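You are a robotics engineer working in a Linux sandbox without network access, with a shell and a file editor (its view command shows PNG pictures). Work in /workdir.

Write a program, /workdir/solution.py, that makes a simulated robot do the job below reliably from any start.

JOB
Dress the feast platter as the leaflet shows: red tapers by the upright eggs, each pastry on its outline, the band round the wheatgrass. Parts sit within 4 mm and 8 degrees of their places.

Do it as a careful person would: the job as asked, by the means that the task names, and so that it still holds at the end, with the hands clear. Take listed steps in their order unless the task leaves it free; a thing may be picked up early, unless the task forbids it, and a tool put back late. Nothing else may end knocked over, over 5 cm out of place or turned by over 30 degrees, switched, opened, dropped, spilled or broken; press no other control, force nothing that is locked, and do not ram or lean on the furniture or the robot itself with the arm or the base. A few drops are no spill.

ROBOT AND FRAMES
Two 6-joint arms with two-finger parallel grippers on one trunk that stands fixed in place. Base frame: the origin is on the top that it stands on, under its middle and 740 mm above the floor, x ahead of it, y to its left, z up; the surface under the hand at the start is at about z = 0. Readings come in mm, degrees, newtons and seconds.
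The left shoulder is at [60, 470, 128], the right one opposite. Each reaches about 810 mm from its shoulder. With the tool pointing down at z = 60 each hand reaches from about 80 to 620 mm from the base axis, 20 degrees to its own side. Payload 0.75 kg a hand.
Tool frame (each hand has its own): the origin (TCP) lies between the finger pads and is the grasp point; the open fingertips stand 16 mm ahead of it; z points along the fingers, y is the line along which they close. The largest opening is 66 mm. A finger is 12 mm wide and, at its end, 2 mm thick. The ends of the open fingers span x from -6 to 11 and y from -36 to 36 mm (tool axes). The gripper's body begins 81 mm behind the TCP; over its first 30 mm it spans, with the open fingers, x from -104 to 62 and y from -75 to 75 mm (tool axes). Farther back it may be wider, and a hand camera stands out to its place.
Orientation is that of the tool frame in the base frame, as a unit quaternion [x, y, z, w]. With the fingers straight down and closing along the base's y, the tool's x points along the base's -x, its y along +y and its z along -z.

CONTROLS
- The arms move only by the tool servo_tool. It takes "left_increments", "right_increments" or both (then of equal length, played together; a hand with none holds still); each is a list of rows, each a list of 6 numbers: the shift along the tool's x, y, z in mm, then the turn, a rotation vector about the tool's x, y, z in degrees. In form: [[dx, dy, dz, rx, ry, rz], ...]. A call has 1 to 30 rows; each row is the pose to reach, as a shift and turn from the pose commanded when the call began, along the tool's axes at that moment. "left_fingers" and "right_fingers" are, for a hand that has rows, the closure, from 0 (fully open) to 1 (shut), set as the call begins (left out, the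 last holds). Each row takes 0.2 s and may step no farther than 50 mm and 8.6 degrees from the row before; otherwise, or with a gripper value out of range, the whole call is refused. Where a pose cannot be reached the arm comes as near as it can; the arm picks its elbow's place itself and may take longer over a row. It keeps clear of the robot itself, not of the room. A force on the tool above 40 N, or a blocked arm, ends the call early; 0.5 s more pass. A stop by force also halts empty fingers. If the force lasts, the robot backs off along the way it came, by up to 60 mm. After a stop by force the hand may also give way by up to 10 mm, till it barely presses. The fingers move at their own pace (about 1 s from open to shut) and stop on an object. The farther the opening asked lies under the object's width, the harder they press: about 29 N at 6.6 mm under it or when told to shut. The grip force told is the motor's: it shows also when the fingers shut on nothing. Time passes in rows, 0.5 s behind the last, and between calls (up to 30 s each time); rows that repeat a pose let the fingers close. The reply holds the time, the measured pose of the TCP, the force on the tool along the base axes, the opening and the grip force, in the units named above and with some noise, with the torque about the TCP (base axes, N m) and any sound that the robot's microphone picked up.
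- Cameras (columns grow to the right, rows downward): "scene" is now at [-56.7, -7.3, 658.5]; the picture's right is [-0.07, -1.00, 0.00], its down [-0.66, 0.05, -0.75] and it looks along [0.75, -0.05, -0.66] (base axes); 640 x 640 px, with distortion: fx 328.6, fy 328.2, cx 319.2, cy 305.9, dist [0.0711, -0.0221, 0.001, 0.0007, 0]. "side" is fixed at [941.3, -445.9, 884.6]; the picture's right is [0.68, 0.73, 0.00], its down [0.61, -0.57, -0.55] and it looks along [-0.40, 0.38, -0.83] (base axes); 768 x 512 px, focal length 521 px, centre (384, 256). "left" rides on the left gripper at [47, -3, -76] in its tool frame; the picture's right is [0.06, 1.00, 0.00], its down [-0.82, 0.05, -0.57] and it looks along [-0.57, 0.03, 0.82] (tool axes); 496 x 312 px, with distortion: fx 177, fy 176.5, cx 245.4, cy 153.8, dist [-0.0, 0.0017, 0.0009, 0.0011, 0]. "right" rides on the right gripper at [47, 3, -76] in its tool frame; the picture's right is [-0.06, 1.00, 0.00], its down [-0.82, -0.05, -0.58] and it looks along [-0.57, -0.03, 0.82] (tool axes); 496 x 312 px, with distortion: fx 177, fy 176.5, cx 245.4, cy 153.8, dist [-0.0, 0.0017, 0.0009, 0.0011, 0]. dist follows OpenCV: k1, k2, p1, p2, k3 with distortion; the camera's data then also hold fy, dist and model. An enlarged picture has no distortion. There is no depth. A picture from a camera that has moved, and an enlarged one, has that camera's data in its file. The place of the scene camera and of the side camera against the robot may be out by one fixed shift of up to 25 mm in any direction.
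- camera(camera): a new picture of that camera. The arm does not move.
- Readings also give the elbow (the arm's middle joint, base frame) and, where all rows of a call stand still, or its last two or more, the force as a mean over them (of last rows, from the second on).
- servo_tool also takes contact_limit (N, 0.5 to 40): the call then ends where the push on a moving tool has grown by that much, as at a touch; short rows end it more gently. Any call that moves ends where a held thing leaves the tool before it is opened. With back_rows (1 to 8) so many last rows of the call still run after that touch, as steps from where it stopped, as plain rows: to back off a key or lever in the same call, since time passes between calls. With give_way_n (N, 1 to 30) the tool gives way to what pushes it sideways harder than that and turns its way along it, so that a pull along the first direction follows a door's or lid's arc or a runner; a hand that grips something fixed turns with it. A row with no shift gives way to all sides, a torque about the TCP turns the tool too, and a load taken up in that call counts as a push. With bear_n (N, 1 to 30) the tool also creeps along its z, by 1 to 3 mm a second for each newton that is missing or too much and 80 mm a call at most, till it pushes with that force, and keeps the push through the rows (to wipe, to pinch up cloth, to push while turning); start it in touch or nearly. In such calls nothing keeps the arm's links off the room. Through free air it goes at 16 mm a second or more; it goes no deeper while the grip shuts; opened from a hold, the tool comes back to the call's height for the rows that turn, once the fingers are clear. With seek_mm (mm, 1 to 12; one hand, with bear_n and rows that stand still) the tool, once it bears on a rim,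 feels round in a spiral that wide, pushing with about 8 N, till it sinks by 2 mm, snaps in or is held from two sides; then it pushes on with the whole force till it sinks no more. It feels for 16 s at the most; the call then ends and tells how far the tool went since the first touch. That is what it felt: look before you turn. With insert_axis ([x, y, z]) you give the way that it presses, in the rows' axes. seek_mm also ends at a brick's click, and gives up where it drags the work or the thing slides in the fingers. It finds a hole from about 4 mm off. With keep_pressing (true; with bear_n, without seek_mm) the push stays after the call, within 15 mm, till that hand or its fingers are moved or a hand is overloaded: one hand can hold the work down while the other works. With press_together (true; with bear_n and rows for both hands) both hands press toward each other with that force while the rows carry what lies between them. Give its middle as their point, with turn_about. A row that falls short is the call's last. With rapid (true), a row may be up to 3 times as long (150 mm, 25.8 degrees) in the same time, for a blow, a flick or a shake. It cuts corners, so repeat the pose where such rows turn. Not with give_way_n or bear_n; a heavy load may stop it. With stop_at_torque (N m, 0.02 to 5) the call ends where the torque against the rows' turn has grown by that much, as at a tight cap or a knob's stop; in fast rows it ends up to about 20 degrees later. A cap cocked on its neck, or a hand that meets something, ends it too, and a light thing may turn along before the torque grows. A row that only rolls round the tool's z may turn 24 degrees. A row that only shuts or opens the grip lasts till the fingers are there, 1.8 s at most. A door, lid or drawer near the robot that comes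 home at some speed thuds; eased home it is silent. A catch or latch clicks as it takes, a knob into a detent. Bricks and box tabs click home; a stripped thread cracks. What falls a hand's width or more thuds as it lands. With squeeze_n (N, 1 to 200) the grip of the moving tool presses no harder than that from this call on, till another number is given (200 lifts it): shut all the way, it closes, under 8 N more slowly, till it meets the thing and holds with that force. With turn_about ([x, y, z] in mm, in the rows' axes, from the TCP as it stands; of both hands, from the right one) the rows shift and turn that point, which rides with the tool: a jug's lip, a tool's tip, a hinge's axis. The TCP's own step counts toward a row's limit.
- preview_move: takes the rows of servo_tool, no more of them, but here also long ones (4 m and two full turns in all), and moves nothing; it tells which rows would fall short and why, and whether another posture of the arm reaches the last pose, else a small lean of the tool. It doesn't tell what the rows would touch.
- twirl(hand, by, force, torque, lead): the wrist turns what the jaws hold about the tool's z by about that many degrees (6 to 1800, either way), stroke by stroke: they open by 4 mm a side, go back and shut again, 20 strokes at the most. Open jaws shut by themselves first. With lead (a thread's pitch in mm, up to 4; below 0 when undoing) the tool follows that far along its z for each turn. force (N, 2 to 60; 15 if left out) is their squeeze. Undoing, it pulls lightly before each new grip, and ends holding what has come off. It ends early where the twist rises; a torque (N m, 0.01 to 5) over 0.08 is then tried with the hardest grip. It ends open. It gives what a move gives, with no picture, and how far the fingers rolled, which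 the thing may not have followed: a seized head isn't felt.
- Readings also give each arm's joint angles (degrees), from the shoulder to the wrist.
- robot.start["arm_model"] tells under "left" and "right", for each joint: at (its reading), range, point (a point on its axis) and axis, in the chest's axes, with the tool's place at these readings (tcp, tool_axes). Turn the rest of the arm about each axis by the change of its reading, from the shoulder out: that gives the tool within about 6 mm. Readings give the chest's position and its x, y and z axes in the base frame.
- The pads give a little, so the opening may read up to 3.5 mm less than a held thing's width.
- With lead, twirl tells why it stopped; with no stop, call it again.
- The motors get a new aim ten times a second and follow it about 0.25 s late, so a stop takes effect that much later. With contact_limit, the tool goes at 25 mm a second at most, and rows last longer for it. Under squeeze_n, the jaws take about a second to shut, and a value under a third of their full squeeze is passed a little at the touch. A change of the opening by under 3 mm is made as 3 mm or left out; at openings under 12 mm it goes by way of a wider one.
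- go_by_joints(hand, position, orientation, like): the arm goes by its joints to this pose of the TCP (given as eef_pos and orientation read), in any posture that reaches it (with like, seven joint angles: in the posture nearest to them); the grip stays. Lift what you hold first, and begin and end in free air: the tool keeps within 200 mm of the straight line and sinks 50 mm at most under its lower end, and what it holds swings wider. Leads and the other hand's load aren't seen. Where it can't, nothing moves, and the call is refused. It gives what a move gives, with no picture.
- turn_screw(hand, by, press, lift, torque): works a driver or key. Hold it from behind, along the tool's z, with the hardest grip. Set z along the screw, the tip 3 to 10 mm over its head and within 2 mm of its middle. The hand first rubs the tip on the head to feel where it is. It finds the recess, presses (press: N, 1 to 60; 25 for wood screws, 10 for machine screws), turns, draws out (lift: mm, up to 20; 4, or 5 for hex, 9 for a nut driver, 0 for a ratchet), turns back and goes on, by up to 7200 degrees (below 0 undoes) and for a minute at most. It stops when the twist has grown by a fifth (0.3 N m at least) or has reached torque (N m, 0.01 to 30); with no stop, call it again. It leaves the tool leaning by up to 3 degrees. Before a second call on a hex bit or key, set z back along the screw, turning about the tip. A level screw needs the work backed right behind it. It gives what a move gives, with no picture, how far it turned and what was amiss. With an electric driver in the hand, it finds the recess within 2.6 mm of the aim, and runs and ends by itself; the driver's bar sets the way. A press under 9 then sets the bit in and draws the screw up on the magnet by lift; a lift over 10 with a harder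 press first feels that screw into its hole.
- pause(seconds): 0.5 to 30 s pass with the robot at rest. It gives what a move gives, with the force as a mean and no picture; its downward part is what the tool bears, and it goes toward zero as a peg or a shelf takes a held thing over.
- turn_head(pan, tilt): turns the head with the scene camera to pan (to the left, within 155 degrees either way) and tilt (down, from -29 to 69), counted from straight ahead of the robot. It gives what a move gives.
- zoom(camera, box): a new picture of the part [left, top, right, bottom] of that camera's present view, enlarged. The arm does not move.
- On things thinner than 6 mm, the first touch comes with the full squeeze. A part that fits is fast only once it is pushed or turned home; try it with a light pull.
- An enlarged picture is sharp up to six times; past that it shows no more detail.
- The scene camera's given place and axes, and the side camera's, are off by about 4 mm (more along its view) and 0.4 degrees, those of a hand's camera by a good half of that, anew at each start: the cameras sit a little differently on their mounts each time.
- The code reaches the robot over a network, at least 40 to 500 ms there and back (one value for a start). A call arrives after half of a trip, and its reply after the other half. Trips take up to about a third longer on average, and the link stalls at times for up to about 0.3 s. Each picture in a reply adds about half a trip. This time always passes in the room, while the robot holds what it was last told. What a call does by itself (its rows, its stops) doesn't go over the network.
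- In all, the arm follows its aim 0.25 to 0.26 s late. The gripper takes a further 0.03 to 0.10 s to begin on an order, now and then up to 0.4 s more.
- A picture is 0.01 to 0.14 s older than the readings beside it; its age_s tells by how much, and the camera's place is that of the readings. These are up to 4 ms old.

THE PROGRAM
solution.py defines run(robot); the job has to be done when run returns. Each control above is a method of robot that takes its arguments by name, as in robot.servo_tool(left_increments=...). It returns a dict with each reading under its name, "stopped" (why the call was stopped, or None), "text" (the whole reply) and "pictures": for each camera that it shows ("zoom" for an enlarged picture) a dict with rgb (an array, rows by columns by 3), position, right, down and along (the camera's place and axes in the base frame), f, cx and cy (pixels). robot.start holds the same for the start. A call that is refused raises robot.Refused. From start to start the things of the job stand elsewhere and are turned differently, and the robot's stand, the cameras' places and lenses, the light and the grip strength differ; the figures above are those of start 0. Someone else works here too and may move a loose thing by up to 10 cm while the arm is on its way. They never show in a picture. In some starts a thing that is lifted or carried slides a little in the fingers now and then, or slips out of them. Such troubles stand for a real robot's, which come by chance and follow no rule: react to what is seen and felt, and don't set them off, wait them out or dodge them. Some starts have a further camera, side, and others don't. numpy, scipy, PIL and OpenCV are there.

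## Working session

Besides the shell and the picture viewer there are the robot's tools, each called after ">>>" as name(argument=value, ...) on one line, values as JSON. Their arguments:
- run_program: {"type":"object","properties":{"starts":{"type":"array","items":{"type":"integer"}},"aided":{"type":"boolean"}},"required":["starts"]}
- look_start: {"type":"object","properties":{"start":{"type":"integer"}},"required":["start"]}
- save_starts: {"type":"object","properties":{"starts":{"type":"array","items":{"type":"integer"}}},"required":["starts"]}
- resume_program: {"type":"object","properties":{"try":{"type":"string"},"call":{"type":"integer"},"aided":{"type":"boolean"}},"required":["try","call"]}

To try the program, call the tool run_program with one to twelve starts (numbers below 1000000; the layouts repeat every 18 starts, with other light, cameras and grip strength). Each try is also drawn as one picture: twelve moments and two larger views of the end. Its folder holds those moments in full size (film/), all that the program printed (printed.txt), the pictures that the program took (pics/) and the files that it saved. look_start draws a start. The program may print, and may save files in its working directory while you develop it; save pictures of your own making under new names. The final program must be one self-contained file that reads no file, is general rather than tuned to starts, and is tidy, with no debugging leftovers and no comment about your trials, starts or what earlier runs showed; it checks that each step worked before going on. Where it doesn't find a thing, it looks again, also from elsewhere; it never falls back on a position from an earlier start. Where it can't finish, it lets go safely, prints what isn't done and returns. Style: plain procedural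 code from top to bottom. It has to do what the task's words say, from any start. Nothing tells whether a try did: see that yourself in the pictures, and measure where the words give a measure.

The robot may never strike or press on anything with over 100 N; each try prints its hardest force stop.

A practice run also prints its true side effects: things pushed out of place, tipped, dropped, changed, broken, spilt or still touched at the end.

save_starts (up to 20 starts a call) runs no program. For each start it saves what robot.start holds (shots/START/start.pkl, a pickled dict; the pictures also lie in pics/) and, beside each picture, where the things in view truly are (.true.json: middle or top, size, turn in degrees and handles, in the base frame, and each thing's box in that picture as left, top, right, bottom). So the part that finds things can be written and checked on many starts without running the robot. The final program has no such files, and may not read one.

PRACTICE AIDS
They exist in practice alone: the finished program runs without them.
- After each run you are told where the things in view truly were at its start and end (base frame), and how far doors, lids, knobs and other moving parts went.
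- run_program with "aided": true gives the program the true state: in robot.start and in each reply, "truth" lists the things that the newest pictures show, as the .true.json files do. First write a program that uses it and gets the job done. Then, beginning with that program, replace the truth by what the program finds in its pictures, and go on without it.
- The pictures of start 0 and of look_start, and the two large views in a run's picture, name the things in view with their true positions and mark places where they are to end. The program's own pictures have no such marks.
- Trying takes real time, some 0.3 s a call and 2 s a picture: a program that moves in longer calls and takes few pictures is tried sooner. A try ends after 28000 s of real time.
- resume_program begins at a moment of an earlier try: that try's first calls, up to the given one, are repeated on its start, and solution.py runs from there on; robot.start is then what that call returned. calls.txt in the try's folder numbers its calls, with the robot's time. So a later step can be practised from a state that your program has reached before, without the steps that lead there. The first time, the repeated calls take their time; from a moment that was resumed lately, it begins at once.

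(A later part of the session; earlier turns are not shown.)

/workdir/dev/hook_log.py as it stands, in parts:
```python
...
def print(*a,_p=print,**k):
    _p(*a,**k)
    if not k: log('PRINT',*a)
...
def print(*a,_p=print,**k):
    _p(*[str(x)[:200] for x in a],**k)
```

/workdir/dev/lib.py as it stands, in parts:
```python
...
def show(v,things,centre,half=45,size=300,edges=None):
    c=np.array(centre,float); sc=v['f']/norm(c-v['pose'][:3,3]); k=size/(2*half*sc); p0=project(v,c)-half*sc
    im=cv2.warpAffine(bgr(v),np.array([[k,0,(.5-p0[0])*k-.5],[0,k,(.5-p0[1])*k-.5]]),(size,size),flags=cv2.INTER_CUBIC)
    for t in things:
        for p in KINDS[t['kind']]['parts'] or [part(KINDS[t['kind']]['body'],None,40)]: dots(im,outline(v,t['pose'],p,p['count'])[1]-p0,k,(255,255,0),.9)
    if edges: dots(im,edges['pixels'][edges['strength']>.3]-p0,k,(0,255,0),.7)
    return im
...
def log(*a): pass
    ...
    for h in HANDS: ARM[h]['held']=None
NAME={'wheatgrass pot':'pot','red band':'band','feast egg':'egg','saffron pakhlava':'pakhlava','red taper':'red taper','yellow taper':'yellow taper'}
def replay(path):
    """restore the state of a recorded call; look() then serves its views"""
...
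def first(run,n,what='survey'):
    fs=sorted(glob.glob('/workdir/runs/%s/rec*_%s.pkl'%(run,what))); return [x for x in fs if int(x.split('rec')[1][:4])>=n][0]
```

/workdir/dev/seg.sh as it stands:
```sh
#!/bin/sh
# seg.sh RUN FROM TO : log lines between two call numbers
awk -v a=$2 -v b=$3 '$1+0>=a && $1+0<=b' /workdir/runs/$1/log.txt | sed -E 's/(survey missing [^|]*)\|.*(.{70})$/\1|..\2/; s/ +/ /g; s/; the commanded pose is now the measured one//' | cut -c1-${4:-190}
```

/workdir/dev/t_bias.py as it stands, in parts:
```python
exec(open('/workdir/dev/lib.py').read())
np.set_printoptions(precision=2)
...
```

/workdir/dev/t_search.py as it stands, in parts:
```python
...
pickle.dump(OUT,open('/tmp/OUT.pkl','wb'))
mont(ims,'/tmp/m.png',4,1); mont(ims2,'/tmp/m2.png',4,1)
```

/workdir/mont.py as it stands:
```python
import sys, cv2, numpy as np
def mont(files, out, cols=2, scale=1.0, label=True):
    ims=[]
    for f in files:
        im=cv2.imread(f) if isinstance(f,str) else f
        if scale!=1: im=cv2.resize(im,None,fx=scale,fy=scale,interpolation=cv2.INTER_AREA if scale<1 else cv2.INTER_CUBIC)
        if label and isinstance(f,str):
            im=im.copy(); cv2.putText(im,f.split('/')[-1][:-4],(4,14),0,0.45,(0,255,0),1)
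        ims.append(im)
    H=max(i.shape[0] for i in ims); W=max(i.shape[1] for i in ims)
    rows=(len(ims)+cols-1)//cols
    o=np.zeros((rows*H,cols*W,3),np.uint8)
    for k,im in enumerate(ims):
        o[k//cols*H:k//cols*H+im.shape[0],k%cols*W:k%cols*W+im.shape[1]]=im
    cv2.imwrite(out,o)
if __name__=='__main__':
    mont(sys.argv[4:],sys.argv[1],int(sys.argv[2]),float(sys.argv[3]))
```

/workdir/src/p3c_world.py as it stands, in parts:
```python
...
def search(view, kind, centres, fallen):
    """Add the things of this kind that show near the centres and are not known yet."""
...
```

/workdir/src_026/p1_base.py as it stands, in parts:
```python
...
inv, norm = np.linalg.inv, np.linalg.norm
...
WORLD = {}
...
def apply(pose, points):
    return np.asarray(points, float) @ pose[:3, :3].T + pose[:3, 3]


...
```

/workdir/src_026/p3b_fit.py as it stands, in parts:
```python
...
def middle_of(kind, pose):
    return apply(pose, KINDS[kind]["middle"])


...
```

View /workdir/runs/031_start1014/film.png

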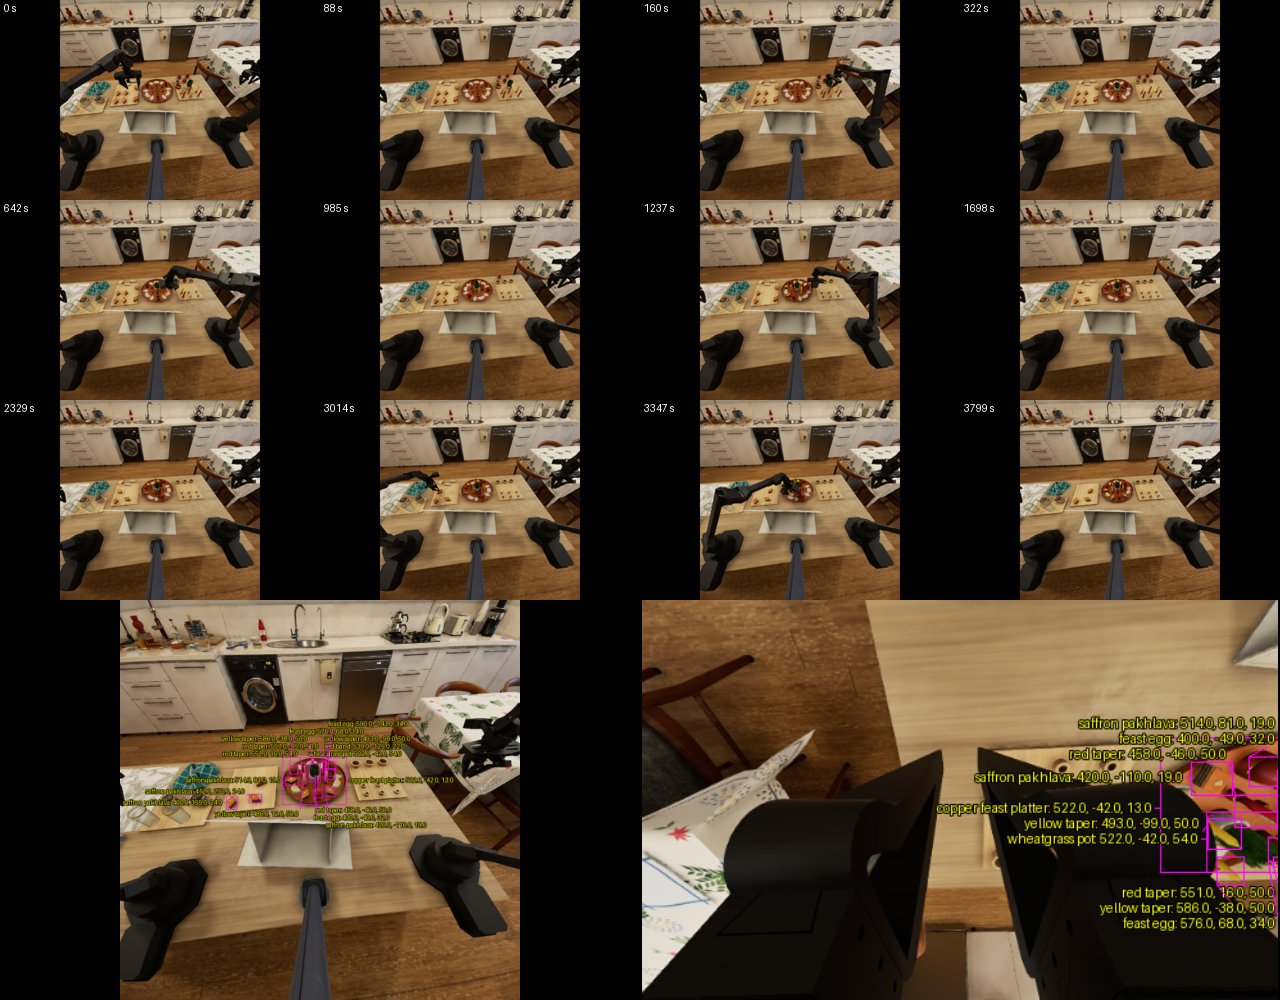

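```bash
cd /workdir; sed -n 1,43p src/p6_plan.py; sed -n 58,217p src/p6_plan.py
```

```text
# ---------------------------------------------------------------- choosing grips

def grip(point, yaw=0.0, pitch=0.0, roll=0.0):
    """A tool pose in a thing's own frame, with the pads about the point."""
    return frame(point) @ turn("z", yaw) @ turn("x", roll) @ turn("y", 180 + pitch) @ frame(-PAD)


def low_grips(place, yaws, tips, roll=0, cost=0.0, opening=44):
    """Grips on a flat thing, with their costs, that keep the fingertips so high above its base."""
    grips = []
    for yaw, pitch, roll in itertools.product(yaws, range(-60, 61, 5), range(-roll, roll + 1, 5)):
        dip = np.abs([np.cos(np.radians(pitch)), *np.sin(np.radians([pitch, roll]))]) @ [4, 6, opening / 2]
        grips.append((grip((*place, tips + dip), yaw, pitch, roll), cost + (roll / 9) ** 2))
    return grips


def skewed_grips(skews, tips, roll):
    """Grips on a shekerbura that are not square to its straight side."""
    return [one for skew in skews
            for one in low_grips((2.8 - skew ** 2 / 310, skew * abs(skew) / 515), (skew - 90, skew + 90), tips, roll,
                                 2 + (skew / 22) ** 2, 44 + abs(skew) / 4)]


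def lifting(grips):
    """Those skewed grips that do not press the shekerbura down and out of the fingers."""
    return [(pose, cost) for pose, cost in grips if pose[0, 2] > -0.14]


def handling(grips, symmetry, squeeze=3, rise=35, heights=(23, 9, 1.5)):
    """Grips with their costs, the turns that leave the thing looking the same, and the squeeze in newtons.

    The empty hand comes and goes at the rise over the grip. The heights over its place are those at which
    the thing is carried, lined up and let go; they are low, so that a slip does little harm.
    """
    return dict(grips=np.array([pose for pose, _ in grips]), costs=np.array([cost for _, cost in grips], float),
                spins=turn("z", np.arange(0, 360, symmetry)), squeeze=squeeze, rise=rise, carry=heights[0],
                stops=heights[1:])


TAPER_HANDLING = handling([(grip((0, 0, z), 0, pitch), z / 60 - 0.7) for z in (42, 56, 70)
                           for pitch in range(-100, 101, 10)], 15, 9, 58, (58, 22, 4))
TWISTS = {"pakhlava": handling(low_grips((0, 0), (-59, -45, -31, 31, 45, 59), 4, 20, 0, 54)
                               + low_grips((0, 0), (-59, -45, -31, 31, 45, 59), 11, 5, 1, 54), 180),
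          "shekerbura": handling(skewed_grips((-45, -30, 30, 45), 4, 15)
                                 + skewed_grips((-45, -30, 30, 45), 11, 5), 360)}


def awkwardness(hand, kind, tools, floor):
    """A cost for each tool pose, from its lean and from how near the joints come to their limits."""
    lean = angle_between(tools[..., :3, 2], [0, 0, -1])
    half = KINDS[kind]["width"] / 2
    corners = np.vstack([box((-2, 9), (-half, half), [16]), *BODY[:3]])
    possible = lean < (76 if kind in FALLEN else 63)
    possible[possible] = (tools[possible][:, 2, :3] @ corners.T).min(1) + tools[possible][:, 2, 3] > floor - 3
    q = np.array([joints_for(hand, shift(z=z) @ tools[possible]) for z in (0, HANDLING[kind]["rise"])])
    margin = joint_margin(hand, q).min(0)
    strain = (lean[possible] / 35) ** 2 + 1.5 * ramp(margin, 10, 0) ** 2 + ramp(q[0, :, 2], 55, 26) ** 2
    cost = np.full(lean.shape, np.inf)
    cost[possible] = np.where(margin > 0, strain, np.inf)
    return cost


def crowding(hand, kind, pose, tool_pose, balls, slack=0.0):
    """A cost for how tight it is round the fingers and how much they hide, and the opening that suits best."""
    own = placed_balls(kind, pose) - [0, 0, 0, slack]
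    close = np.vstack([near(balls, apply(tool_pose, [PAD, [0, 0, -140]]), 135), own])
    swept = np.vstack([close - [0, 0, z, 0] for z in (0, 9, 20, 35)])
    cost, best = np.inf, 66.0
    for opening in np.unique(np.minimum(KINDS[kind]["width"] + np.array([8, 13, 19, 30]), 66)):
        room, height = hand_room(tool_pose, opening, swept)
        if room > 0.5 and height + 2 * slack > 0.5:
            tightness = 5 * ramp(room, 6, 0.5) ** 2 + 4 * ramp(height + slack, 4, 0.5) ** 2
            cost, best = min((cost, best), (tightness, opening))
    if arm_room(hand, joints_for(hand, tool_pose), balls) < 3:
        return np.inf, best
    covered = behind(WORLD["scene"][:3, 3], own[:, :3], gripper_bodies(tool_pose, KINDS[kind]["width"]))
    return cost + (3 if kind == "pot" else 0.8) * covered.mean() ** 2, best


def best_grip(hand, kind, poses, balls, way):
    """The cost, pose and opening of the best of these grips on a thing that goes through these poses."""
    holds = way["spins"] @ way["grips"][:, None]
    cost = np.max([awkwardness(hand, kind, pose @ holds, ground(pose[:3, 3], -20)) for pose in poses], 0)
    cost, holds, best = (cost + way["costs"][:, None]).ravel(), holds.reshape(-1, 4, 4), (np.inf, None, None)
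    for k in np.argsort(cost)[:80]:
        if cost[k] + 0.3 < best[0]:
            penalties, openings = zip(*[crowding(hand, kind, pose, pose @ holds[k], balls) for pose in poses])
            best = min(best, (cost[k] + max(penalties), holds[k], openings[0]), key=lambda one: one[0])
    return best


def ease(hand, kind, pose, balls):
    return best_grip(hand, kind, [pose], balls, HANDLING[kind])[0]


def free_spots(hand, kind, balls):
    """Resting poses on clear flat ground in easy reach, where a thing can be put down and taken anew."""
    x, y = np.meshgrid(np.arange(255, WORLD["edge"] - 100, 15), SIDE[hand] * np.arange(-505, -170, 15))
    spots = np.c_[x.ravel(), y.ravel(), np.zeros(x.size)]
    under = ground(spots[:, None] + circle(KINDS[kind]["radius"] + 8, 0, 16))
    spots = spots[(np.ptp(under, axis=1) == 0) & (under[:, 0] != FLOOR)]
    room = np.array([np.min(norm(balls[:, :2] - spot[:2], axis=1) - balls[:, 3]) for spot in spots])
    room -= KINDS[kind]["radius"]
    poses = []
    for distance in (400, 520):
        score = np.minimum(room, 45) - 0.2 * np.abs(norm((spots - SHOULDER[hand])[:, :2], axis=1) - distance)
        score -= 10 * (spots[:, 0] < 380) + 99 * (room <= 0)
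        if room[np.argmax(score)] > 0:
            poses += [resting(kind, frame(spots[np.argmax(score)] - middle_of(kind, way) * [1, 1, 0]) @ way)
                      for way in attitudes(kind, kind != "band")]
    return poses


def tumbling_poses(kind, spots):
    """Poses over the spots from which a fallen pastry drops onto its base."""
    poses = [pose for spot in spots for pose in spun(kind, spot, KINDS[kind]["tumbles"], spot[:3, :3], "x")]
    return [shift(z=gap - height_over_ground(kind, pose)) @ pose for pose in poses
            for gap in (0, 8)[:len(KINDS[kind]["tumbles"])]]


def whim(shape):
    """Random costs that grow while nothing works, so that other ways get tried."""
    return np.random.default_rng(int(10 * WORLD["doubt"])).random(shape) * max(0, WORLD["doubt"] - 1)


def plan_move(hand, thing, goals):
    """The first move of the easiest way to one of the goals, by way of up to two free spots.

    Gives the tool's pose and opening for taking the thing, unless it is held, and for putting it down.
    """
    kind, held, balls = thing["kind"], ARM[hand]["held"] is thing, obstacles(thing)
    grips, extra = HANDLING[kind]["grips"], HANDLING[kind]["costs"]
    if held:
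        grips, extra = np.concatenate([grips, [inv(thing["in_hand"])]]), np.r_[extra, 0]
    poses = [thing["pose"], *goals, *free_spots(hand, kind, balls)]
    holds = HANDLING[kind]["spins"] @ grips[:, None]
    cost = np.array([awkwardness(hand, kind, pose @ holds, ground(pose[:3, 3], -20)) for pose in poses])
    for k in range(1 + held * len(goals)):
        cost[k] += np.abs(joints_for(hand, poses[k] @ holds) - ARM[hand]["q"]).max(-1) / 200
    cost += whim(cost.shape[:2] + (1,))
    openings = {}
    if held:
        cost[0] = np.inf
        cost[0, -1, 0], openings[0, len(grips) - 1, 0] = 0, None
    arrived = np.where([0 < k <= len(goals) for k in range(len(poses))], 0, np.inf)
    least, detour = cost.min(2), 5 if held else 3
    for _ in range(1500):
        to_go = [arrived]
        for _ in range(2):
            onward = np.min(least + to_go[-1][:, None], 0) + extra
            to_go.append(np.r_[np.inf, np.minimum(arrived, np.min(least + onward, 1) + detour)[1:]])
        chain, state = [], 0
        while arrived[state] > 0:
            total = least[state] + extra + least + to_go.pop()[:, None]
            after, g = np.unravel_index(np.argmin(total), total.shape)
            if total[after, g] == np.inf:
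                return None
            chain += [(s, g, np.argmin(cost[s, g])) for s in (state, after)]
            state = after
        unchecked = [step for step in chain if step not in openings]
        if not unchecked:
            start, end = (poses[s] @ holds[g, m] for s, g, m in chain[:2])
            return dict(take=start, opening=openings[chain[0]], put=end, release=openings[chain[1]],
                        goal=poses[chain[1][0]])
        for s, g, m in unchecked:
            penalty, openings[s, g, m] = crowding(hand, kind, poses[s], poses[s] @ holds[g, m], balls,
                                                  1.5 * (held and g == len(grips) - 1))
            cost[s, g, m] += penalty
            least[s, g] = cost[s, g].min()
    return None


def jammed(kind, pose, balls):
    """How many mm a thing at this pose reaches into the side of a board or into another thing."""
    points = apply(pose, KINDS[kind]["body"])
    in_board = sum(np.any(points[:, 2] < ground(points, -inward) - 3) for inward in range(20))
    return max(in_board, sunk_in(kind, pose, balls).max())


def plan_twist(hand, thing):
    """A way to turn a pastry that cannot be lifted as it lies, if there is one; it turns less than the hand does."""
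    kind, pose, balls = thing["kind"], thing["pose"], obstacles(thing)
    way, best = TWISTS.get(kind.replace("upturned ", "")), (np.inf, None)
    if way is None:
        return None
    level = frame(middle_of(kind, pose)) @ turn("z", heading(pose[:3, 0])) @ frame(-KINDS[kind]["middle"])
    way = dict(way, grips=inv(pose) @ level @ way["grips"], costs=way["costs"] + whim(len(way["costs"])))
    for angle, ahead in itertools.product((-55, 55, -35, 35), (-12, 0)):
        poses = [shift(ahead * share) @ spun(kind, pose, [angle * share])[0] for share in (0, 0.65, 1)]
        jam = max(jammed(kind, one, balls) for one in poses) - jammed(kind, pose, balls)
        if jam > 16:
            continue
        cost, hold, opening = best_grip(hand, kind, poses, balls, way)
        after = shift(*poses[1][:2, 3], float(ground(poses[1][:3, 3]))) @ turn("z", heading(poses[1][:3, 0]))
        cost += jam / 2 + min(ease(hand, kind, after, balls), 12) - abs(angle) / 30
        if cost < best[0]:
            best = (cost, dict(take=pose @ hold, path=[one @ hold for one in poses], opening=opening))
    return best[1]


# ---------------------------------------------------------------- the leaflet's design
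```

```bash
cd /workdir; grep -n "PRINT" runs/031_start1005/log.txt | head -7 | cut -c1-110; cat > /tmp/v.py <<'E'
exec(open('dev/lib.py').read())
ims=[]
for run,n,name in (('031_start1014',100,'red band'),('031_start1014',700,'red band'),('031_start1014',1950,'red band')):
    r=replay(first(run,n)); t=[t for t in r['truth'] if t['name']==name][0]; print(t); c=np.array(t['centre'])+r['off']; print(apply(inv(WORLD['platter']),c))
    ims.append(show(r['views'][0],[],c,70,400))
n0=int([l for l in open('runs/031_start1005/log.txt') if 'slipped' in l][0].split('/')[0])
for n in (n0,n0+170,1400):
    r=replay(first('031_start1005',n)); ts=[t for t in r['truth'] if 'pakh' in t['name'] and t['tilt']>10]; print(n,ts); c=np.array(ts[0]['centre'])+r['off']; print(apply(inv(WORLD['platter']),c))
    ims.append(show(r['views'][0],[t for t in WORLD['things'] if norm(middle_of(t['kind'],t['pose'])-c)<20],c,70,400))
mont(ims,'/tmp/m.png',3)
E
python3 /tmp/v.py
```

```text
291: 489/192  907s PRINT Trouble: the pakhlava slipped out
331: 582/226 1108s PRINT Trouble: a hand did not get to the platter's rim
368: 669/262 1295s PRINT Trouble: a hand did not get to the platter's rim
375: 697/270 1362s PRINT Trouble: a hand did not get to the platter's rim
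382: 725/278 1432s PRINT Trouble: a hand did not get to the platter's rim
429: 815/313 1616s PRINT Trouble: the pakhlava is not as it seemed
435: 836/329 1629s PRINT Trouble: no way was found to move the pakhlava on its right side
{'name': 'red band', 'centre': [541.0, -128.0, 27.0], 'size': [57.0, 57.0, 18.0], 'yaw': 87.0, 'tilt': 31, 'foot_top_z': [1.0, 54.0]}
[ 21.4 -87.9  22. ]
{'name': 'red band', 'centre': [429.0, -43.0, 25.0], 'size': [57.0, 57.0, 18.0], 'yaw': -13.0, 'tilt': 26, 'foot_top_z': [2.0, 48.0]}
[ 14.9 -88.9  20. ]
{'name': 'red band', 'centre': [585.0, -97.0, 22.0], 'size': [57.0, 57.0, 18.0], 'yaw': 141.0, 'tilt': 18, 'foot_top_z': [1.0, 44.0]}
[ 12.  -84.8  17. ]
489 [{'name': 'saffron pakhlava', 'centre': [359.0, 12.0, 48.0], 'size': [66.0, 40.0, 28.0], 'yaw': 167.0, 'tilt': 72, 'foot_top_z': [12.0, 85.0]}]
[ 70.5 136.5  43. ]
659 [{'name': 'saffron pakhlava', 'centre': [372.0, 25.0, 22.0], 'size': [66.0, 40.0, 28.0], 'yaw': 119.0, 'tilt': 90, 'foot_top_z': [-12.0, 56.0]}]
[ 43.7 138.2  17. ]
1400 [{'name': 'saffron pakhlava', 'centre': [636.0, 46.0, 22.0], 'size': [66.0, 40.0, 28.0], 'yaw': -4.0, 'tilt': 90, 'foot_top_z': [-12.0, 56.0]}]
[ 43.8 137.5  17. ]
```

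View /tmp/m.png

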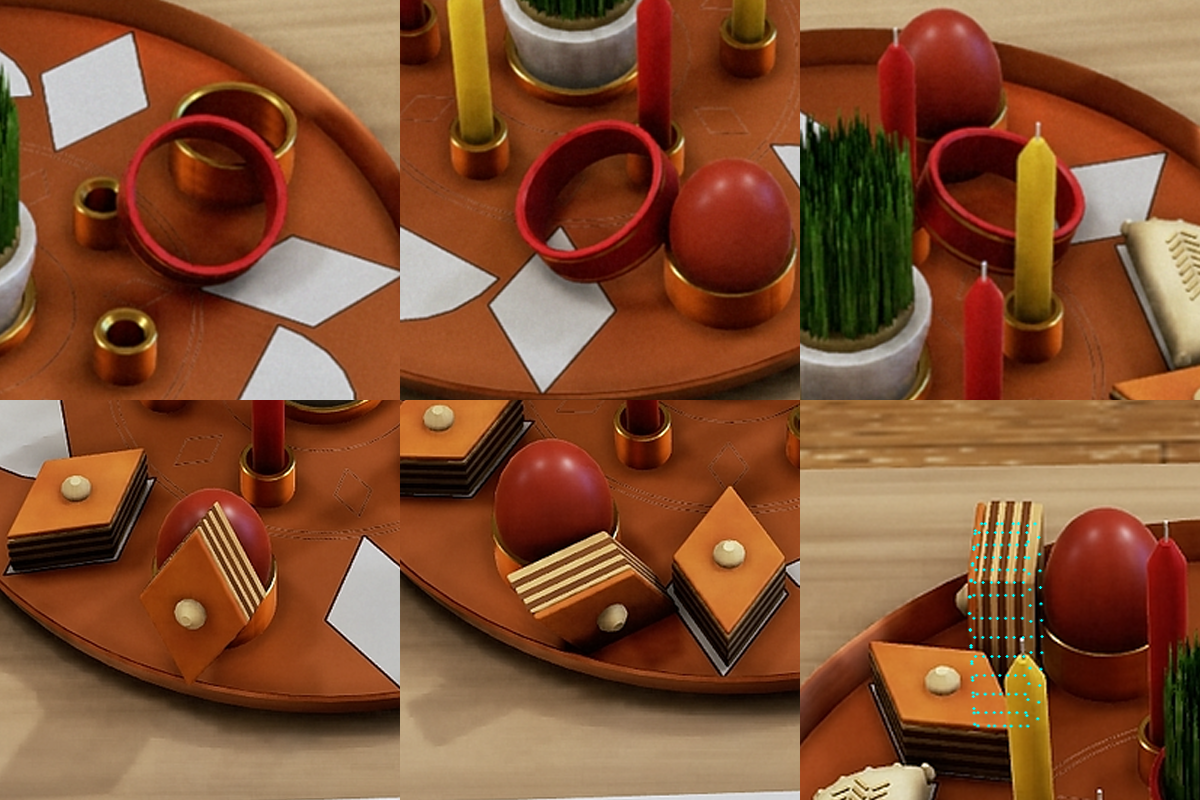

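```bash
cd /workdir; sh dev/seg.sh 031_start1014 900 1250 130 | grep -v "fingers\|settle\|platter moved\|held\|route" | head -40; echo; sh dev/seg.sh 031_start1005 476 520 150 | grep -v "fingers\|settle\|platter moved"; echo; python3 - <<'E'
import re,glob,collections,numpy as np
T=collections.defaultdict(list)
for f in glob.glob('runs/031_*/log.txt')+glob.glob('runs/025_*/log.txt'):
    k=None
    for l in open(f):
        m=re.search(r'plan ([a-z ]+) \[',l)
        if m: k=m[1]
        m=re.search(r'route (\d+) rows top (\d+)',l)
        if m: T[k].append((int(m[1]),int(m[2])))
for k,v in T.items():
    v=np.array(v); print(k,len(v),'rows',np.percentile(v[:,0],[10,50,90]),'top',np.percentile(v[:,1],[10,30,50,70,90,100]))
E
```

```text
 905/506 1687s lower 9 True [-0.1 0.6 -0.4] 0.2 deg
 907/507 1689s lower 1.5 True [ 0.2 0.7 -0.2] 0.3 deg
 928/525 1698s survey missing {'band': 1} |.. yel 0.5/0 egg 0.9/0 egg 0.4/0 egg 0.4/2 pak 1.2/3 pak 0.9/2 pak 0.6/0
 928/525 1698s ADVANCE ('pakhlava',) doubt 1.5
 928/525 1698s plan pakhlava [525.2 340.7 10. ] lean 21 21 open 53.2 53.2 final 1 [405.3 -25.7 5. ]
 930/526 1733s inspect change [-0.5 0.2 0.3 -0.5 -0.6 -0. ] 
 930/526 1733s plan pakhlava [525.6 341. 10.4] lean 21 21 open 53.2 53.2 final 1 [405.3 -25.7 5. ]
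 937/528 1744s plan pakhlava [524.7 340.3 31.3] lean 21 20 open None 53.2 final 1 [405.3 -25.7 5. ]
 945/532 1760s lower 9 False [ 4. -3.6 3.4] 33.1 deg
 945/532 1760s plan pakhlava [409.3 -29.2 17.4] lean 19 14 open None 53.2 final 0 [525. 340. 10.]
 951/536 1772s lower 9 True [ 0. -0.1 -0.5] 0.3 deg
 953/537 1774s lower 1.5 True [-0.5 0.5 -0.3] 0.1 deg
 974/555 1783s survey missing {'band': 1} |.. yel 0.5/0 egg 0.9/0 egg 0.4/0 egg 0.4/2 pak 1.2/3 pak 0.9/2 pak 0.6/0
 974/555 1783s ADVANCE ('pakhlava',) doubt 1.8
 974/555 1783s plan pakhlava [524.5 340.5 10. ] lean 21 21 open 53.2 53.2 final 1 [405.3 -25.7 5. ]
 976/556 1817s PRINT Trouble: the pakhlava is not as it seemed
 993/568 1831s admit pakhlava [474.5 290.3 10.1] yaw 73 tilt 0 a 0.88
 999/574 1831s survey missing {'band': 1} |.. yel 0.5/0 egg 0.9/0 egg 0.4/0 egg 0.4/2 pak 1.2/3 pak 0.9/2 pak 0.6/0
 999/574 1831s ADVANCE ('pakhlava',) doubt 2.8
 999/574 1831s plan pakhlava [474.5 290.3 10.1] lean 25 25 open 53.2 53.2 final 1 [405.3 -25.7 5. ]
1001/575 1865s inspect change [-0.1 0.3 0.2 0.6 0.5 0.2] 
1001/575 1865s plan pakhlava [474.2 290.2 10.3] lean 26 25 open 53.2 53.2 final 1 [405.3 -25.7 5. ]
1009/577 1877s plan pakhlava [473. 289.9 32. ] lean 26 25 open None 47.2 final 1 [405.3 -25.7 5. ]
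1016/581 1890s lower 9 False [ 3.5 -3.6 4.4] 29.2 deg
1016/581 1890s plan pakhlava [408.6 -29.4 18.4] lean 24 6 open None 47.2 final 0 [525. 235. 10.]
1022/585 1901s lower 9 True [ 0.7 -0. 0.9] 0.4 deg
1024/586 1903s lower 1.5 True [ 0. 0.3 -0. ] 0.2 deg
1045/604 1912s survey missing {'band': 1} |.. yel 0.5/0 egg 0.9/0 egg 0.4/0 egg 0.4/2 pak 1.2/3 pak 0.9/2 pak 0.6/0
1045/604 1912s ADVANCE ('pakhlava',) doubt 3.1
1045/604 1912s plan pakhlava [525. 235.3 10.1] lean 20 21 open 53.2 53.2 final 1 [405.3 -25.7 5. ]
1047/605 1946s inspect change [ 0.6 -0.3 0.2 -0.4 -0.5 -0.1] 
1047/605 1946s plan pakhlava [524.5 234.7 10.3] lean 21 21 open 53.2 53.2 final 1 [405.3 -25.7 5. ]
1054/607 1957s plan pakhlava [524.3 235.1 34.8] lean 21 20 open None 47.2 final 0 [525. 235. 10.]
1061/611 1965s lower 9 True [-0.3 -0.4 -1.1] 0.2 deg
1063/612 1967s lower 1.5 True [-0.4 0.6 0.6] 0.2 deg
1084/630 1978s survey missing {'band': 1} |.. yel 0.5/0 egg 0.9/0 egg 0.4/0 egg 0.4/2 pak 1.2/3 pak 0.9/2 pak 0.6/0
1084/630 1978s ADVANCE ('pakhlava',) doubt 3.4
1084/630 1978s plan pakhlava [524.6 235.6 10. ] lean 26 25 open 53.2 53.2 final 1 [405.3 -25.7 5. ]
1086/631 2012s inspect change [-0.3 -0.6 0.3 -0.3 -0.5 1.3] 
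1086/631 2012s plan pakhlava [524.1 236. 10.3] lean 26 25 open 53.2 53.2 final 1 [405.3 -25.7 5. ]

 476/190 882s inspect change [ 0.2 0.2 0.1 0.3 -0.3 -0.3] err [ 0.2 0.2 -3.7] tilt 1/0
 476/190 882s plan pakhlava [510. 193.4 10.1] lean 10 10 open 53.2 53.2 final 1 [377.1 -54.3 5. ]
 488/192 899s held l0.78/1.0 s0.54/0.7 gap 35.5 moved [-0.6 -0. -0.5] [-0.4 -0.6 -0.3] err [ 0.2 -0.2 -3.4] tilt 2/1
 488/192 899s plan pakhlava [510.1 195.2 31.4] lean 10 10 open None 53.2 final 1 [377.1 -54.3 5. ]
 488/192 899s route 28 rows top 104
 489/192 907s STOPPED stopped in row 21 (left hand): the held thing left the tool
 489/192 907s PRINT Trouble: the pakhlava slipped out
 511/208 922s admit pakhlava [334.2 -92.6 21.4] yaw -170 tilt 40 a 0.57
 511/208 922s survey missing {} |.. yel 0.6/1 ban 1.0/0 egg 0.1/0 egg 0.3/2 egg 1.0/0 pak 0.9/1 pak 0.5/0
 511/208 922s ADVANCE ('pakhlava',) doubt 1.0
 511/208 922s plan pakhlava [392.9 281. 10.1] lean 10 10 open 53.2 53.2 final 1 [377.1 -54.3 5. ]
 513/209 978s inspect change [-0. 0.1 0.2 0.4 -0.4 -0.1] err [ 0.1 -0. -3.4] tilt 1/0
 513/209 978s plan pakhlava [392.9 281.1 10.3] lean 10 10 open 53.2 53.2 final 1 [377.1 -54.3 5. ]

pot 25 rows [23. 25. 30.] top [ 79.4  81.2  82.   82.   89.6 113. ]
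band 24 rows [13.3 20.  26. ] top [139. 140. 142. 143. 143. 144.]
red taper 76 rows [13.5 23.5 47. ] top [119.  121.  127.5 140.  190.  221. ]
yellow taper 77 rows [ 9.6 19.  47.8] top [121.6 129.  144.  172.6 196.  215. ]
egg 81 rows [17. 28. 41.] top [ 72.  78.  84.  86. 135. 157.]
pakhlava 203 rows [ 6.4 23.  33. ] top [ 53.   57.   62.   69.4  77.  139. ]
shekerbura 95 rows [13. 24. 39.] top [ 53.4  58.   63.   66.   75.  136. ]
```

```bash
cd /workdir; cat src/p4_move.py
```

```text
# ---------------------------------------------------------------- keeping clear

def faces(corners):
    return np.unique(ConvexHull(corners).equations.round(3), axis=0)


PAD = np.array([3.0, 0, 12])
FINGER = np.vstack([box(xs, ys, [z]) for z, xs, ys in (
    (16, (-2, 9), (0, 2.5)), (-20, (-15, 17), (3.3, 18.5)), (-50, (-27, 29), (6, 27.5)), (-81, (-24, 24), (6, 29)))])
BODY = [box((-38, 32), (-75, 75), (-104, -80)), box((-114, -38), (-23, 23), (-141, -91)),
        box((32, 62), (-14, 14), (-94, -71)), box((-42, 26), (-30, 30), (-225, -104))]
FINGER_FACES, BODY_FACES = faces(FINGER), [faces(part) for part in BODY]
FOREARM_FACES = faces(box((-42, 42), (-42, 42), (-35, 335)))
FINGER_EDGES = np.vstack([FINGER[:4] + (FINGER[4:8] - FINGER[:4]) * t for t in np.linspace(0, 1, 7)] + [FINGER[8:]])


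def distance_to(points, planes):
    """Distance from a convex body, below nought inside it."""
    return np.max(points @ planes[:, :3].T + planes[:, 3], -1)


def gripper_bodies(pose, gap):
    return ([FINGER_FACES @ inv(pose @ np.diag([1, side, 1, 1]) @ shift(y=gap / 2)) for side in (1, -1)]
            + [planes @ inv(pose) for planes in BODY_FACES])


def arm_bodies(camera):
    """Faces of the parts of the arms that may be in this camera's way."""
    if camera != "scene":
        return gripper_bodies(tool(camera), ARM[camera]["gap"])[:2]
    bodies = []
    for hand in HANDS:
        elbow = ARM[hand]["base"] @ links(hand, ARM[hand]["q"] + ARM[hand]["offsets"])[2]
        bodies += gripper_bodies(tool(hand), ARM[hand]["gap"]) + [FOREARM_FACES @ inv(elbow)]
    return bodies


def near(balls, points, reach):
    low, high = points.min(0) - reach, points.max(0) + reach
    return balls[np.all((balls[:, :3] + balls[:, 3:] > low) & (balls[:, :3] - balls[:, 3:] < high), 1)]


def hand_room(pose, opening, balls):
    """Least distance from the gripper to the balls, and its least height above the ground."""
    local = (balls[:, :3] - pose[:3, 3]) @ pose[:3, :3]
    close = (np.abs(local[:, 1]) < 100 + balls[:, 3]) & (np.abs(local[:, 0] + 25) < 115 + balls[:, 3])
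    local, radius = local[close], balls[close, 3]
    low = local[:, 2] > -105 - radius
    folded = np.c_[local[low, 0], np.abs(local[low, 1]) - opening / 2, local[low, 2]]
    room = np.min(distance_to(folded, FINGER_FACES) - radius[low], initial=25)
    high = local[:, 2] < -45 + radius
    for planes in BODY_FACES:
        room = np.min(distance_to(local[high], planes) - radius[high] - 2, initial=room)
    edge = FINGER_EDGES + [0, opening / 2, 0]
    points = apply(pose, np.vstack([edge, edge * [1, -1, 1], *BODY]))
    return room, np.min(points[:, 2] - ground(points, 3))


def arm_room(hand, q, balls):
    """Least distance from the upper arm, elbow and forearm to the balls."""
    parts = [ARM[hand]["base"] @ link for link in links(hand, q + ARM[hand]["offsets"])]
    spine = np.vstack([apply(parts[1], [[0, 0, z] for z in (180, 240, 300)]),
                       apply(parts[2], [[0, 0, z] for z in range(0, 301, 30)])])
    balls = near(balls, spine, 70)
    return np.min(norm(spine[:, None] - balls[:, :3], axis=-1) - balls[:, 3] - 45, initial=25)


def load_room(pose, load, balls):
    """Least distance from a carried thing, given as balls in the tool frame, to the balls and the ground."""
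    centres = apply(pose, load[:, :3])
    balls = near(balls, centres, 25 + load[:, 3].max())
    gaps = norm(centres[:, None] - balls[:, :3], axis=-1) - balls[:, 3] - load[:, 3:]
    return min(np.min(gaps, initial=25), np.min(centres[:, 2] - load[:, 3] - ground(centres, 8)))


def room_at(hand, q, opening, balls, load=None):
    pose = tool_at(hand, q)
    room = min(*hand_room(pose, opening, balls), arm_room(hand, q, balls) + 6)
    return room if load is None else min(room, load_room(pose, load, balls))


def within_reach(hand, pose):
    """The pose, drawn towards the shoulder as far as needed to keep the elbow bent."""
    for _ in range(60):
        q = joints_for(hand, pose)
        if min(q[2], q[2] + ARM[hand]["offsets"][2]) > JOINT_LOW[2] - 2:
            break
        wrist = pose[:3, 3] - HAND_LENGTH * pose[:3, 2] - SHOULDER[hand]
        pose = frame(-2 * unit(wrist * [1, 1, 0])) @ pose
    return pose


def lifted(hand, pose, height):
    return within_reach(hand, shift(z=max(0.0, height - pose[2, 3])) @ pose)


def swing(hand, start, end, height, pace, bow):
    """Postures of an eased move by the joints, the tool kept at or above the height and bowed to one side."""
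    a, b = joints_for(hand, start), joints_for(hand, end)
    steps = tool_at(hand, a + (b - a) * np.linspace(0, 1, 9)[:, None])
    steps = np.array([to_row(inv(p) @ q) for p, q in zip(steps, steps[1:])])
    count = 1 + int(11 * max(norm(steps[:, :3], axis=1).max() / pace, norm(steps[:, 3:], axis=1).max() / 7.5)
                    + 2 * abs(bow) / pace)
    shares, aside = np.arange(1, count + 1) / count, bow * unit(np.cross([0, 0, 1], end[:3, 3] - start[:3, 3]))
    path = []
    for share in shares - 0.06 * np.sin(2 * np.pi * shares):
        plain = a + (b - a) * share
        bowed = frame(aside * np.sin(np.pi * share ** 1.5)) @ tool_at(hand, plain)
        raised = joints_for(hand, lifted(hand, bowed, height))
        path.append(allowed(raised if np.abs(raised - plain).max() < 40 else plain))
    return path


def route(hand, goal, opening, balls, load):
    """Up, across and down to the goal, no higher than needed; nothing where no way is clear.

    A load goes round things rather than over them.
    """
    start, (pace, worth_of_room) = tool(hand), (40, 12) if load is None else (30, 4)
    ends = min(room_at(hand, q, opening, balls, load) for q in (ARM[hand]["q"], joints_for(hand, goal)))
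    ways = itertools.product(np.arange(min(start[2, 3], goal[2, 3]), 330, 12 if load is None else 8), (12, 7),
                             [0] if load is None else (0, -35, 35, -70, 70, -105, 105))
    for height, needed, bow in sorted(ways, key=lambda way: way[0] - worth_of_room * way[1] + abs(way[2]) / 6):
        above, over = lifted(hand, start, height), lifted(hand, goal, height)
        rise = line(hand, start, above, 20) if height > start[2, 3] + 1 else []
        across = swing(hand, above, over, height, pace, bow)
        sink = line(hand, over, goal, 15) if height > goal[2, 3] + 1 else []
        corners = [ARM[hand]["q"], *rise][-1:] + across
        finer = [(a + b) / 2 for a, b in zip(corners, across)] + across
        if (np.abs(np.diff(corners, axis=0)).max() < (16 if bow else 90)
                and all(room_at(hand, q, opening, balls, load) > needed for q in finer)
                and all(room_at(hand, q, opening, balls, load) > min(ends - 2, 4) for q in rise + sink)):
            return rise + rise[-1:] + across + across[-1:] * bool(sink) + sink
    return None


def travel(robot, hand, goal, opening=None, must=True):
    """Take the hand, with what it holds, to the goal by a clear way."""
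    arm = ARM[hand]
    options = {} if opening is None else {hand + "_fingers": closure(opening)}
    for _ in range(3):
        held = arm["held"]
        load = None if held is None else placed_balls(held["kind"], held["in_hand"])
        path = route(hand, goal, max(arm["gap"], opening or 0), obstacles(), load)
        if path is None:
            break
        stopped = drive(robot, {hand: path}, **options)
        if not stopped:
            return True
        if held is not None and ("held thing" in stopped or not holding(hand)):
            raise Trouble(f"the {held['kind']} slipped out")
        anchor(robot, hand)
    if must:
        raise Trouble(f"the {hand} hand found no clear way")
    return False
```

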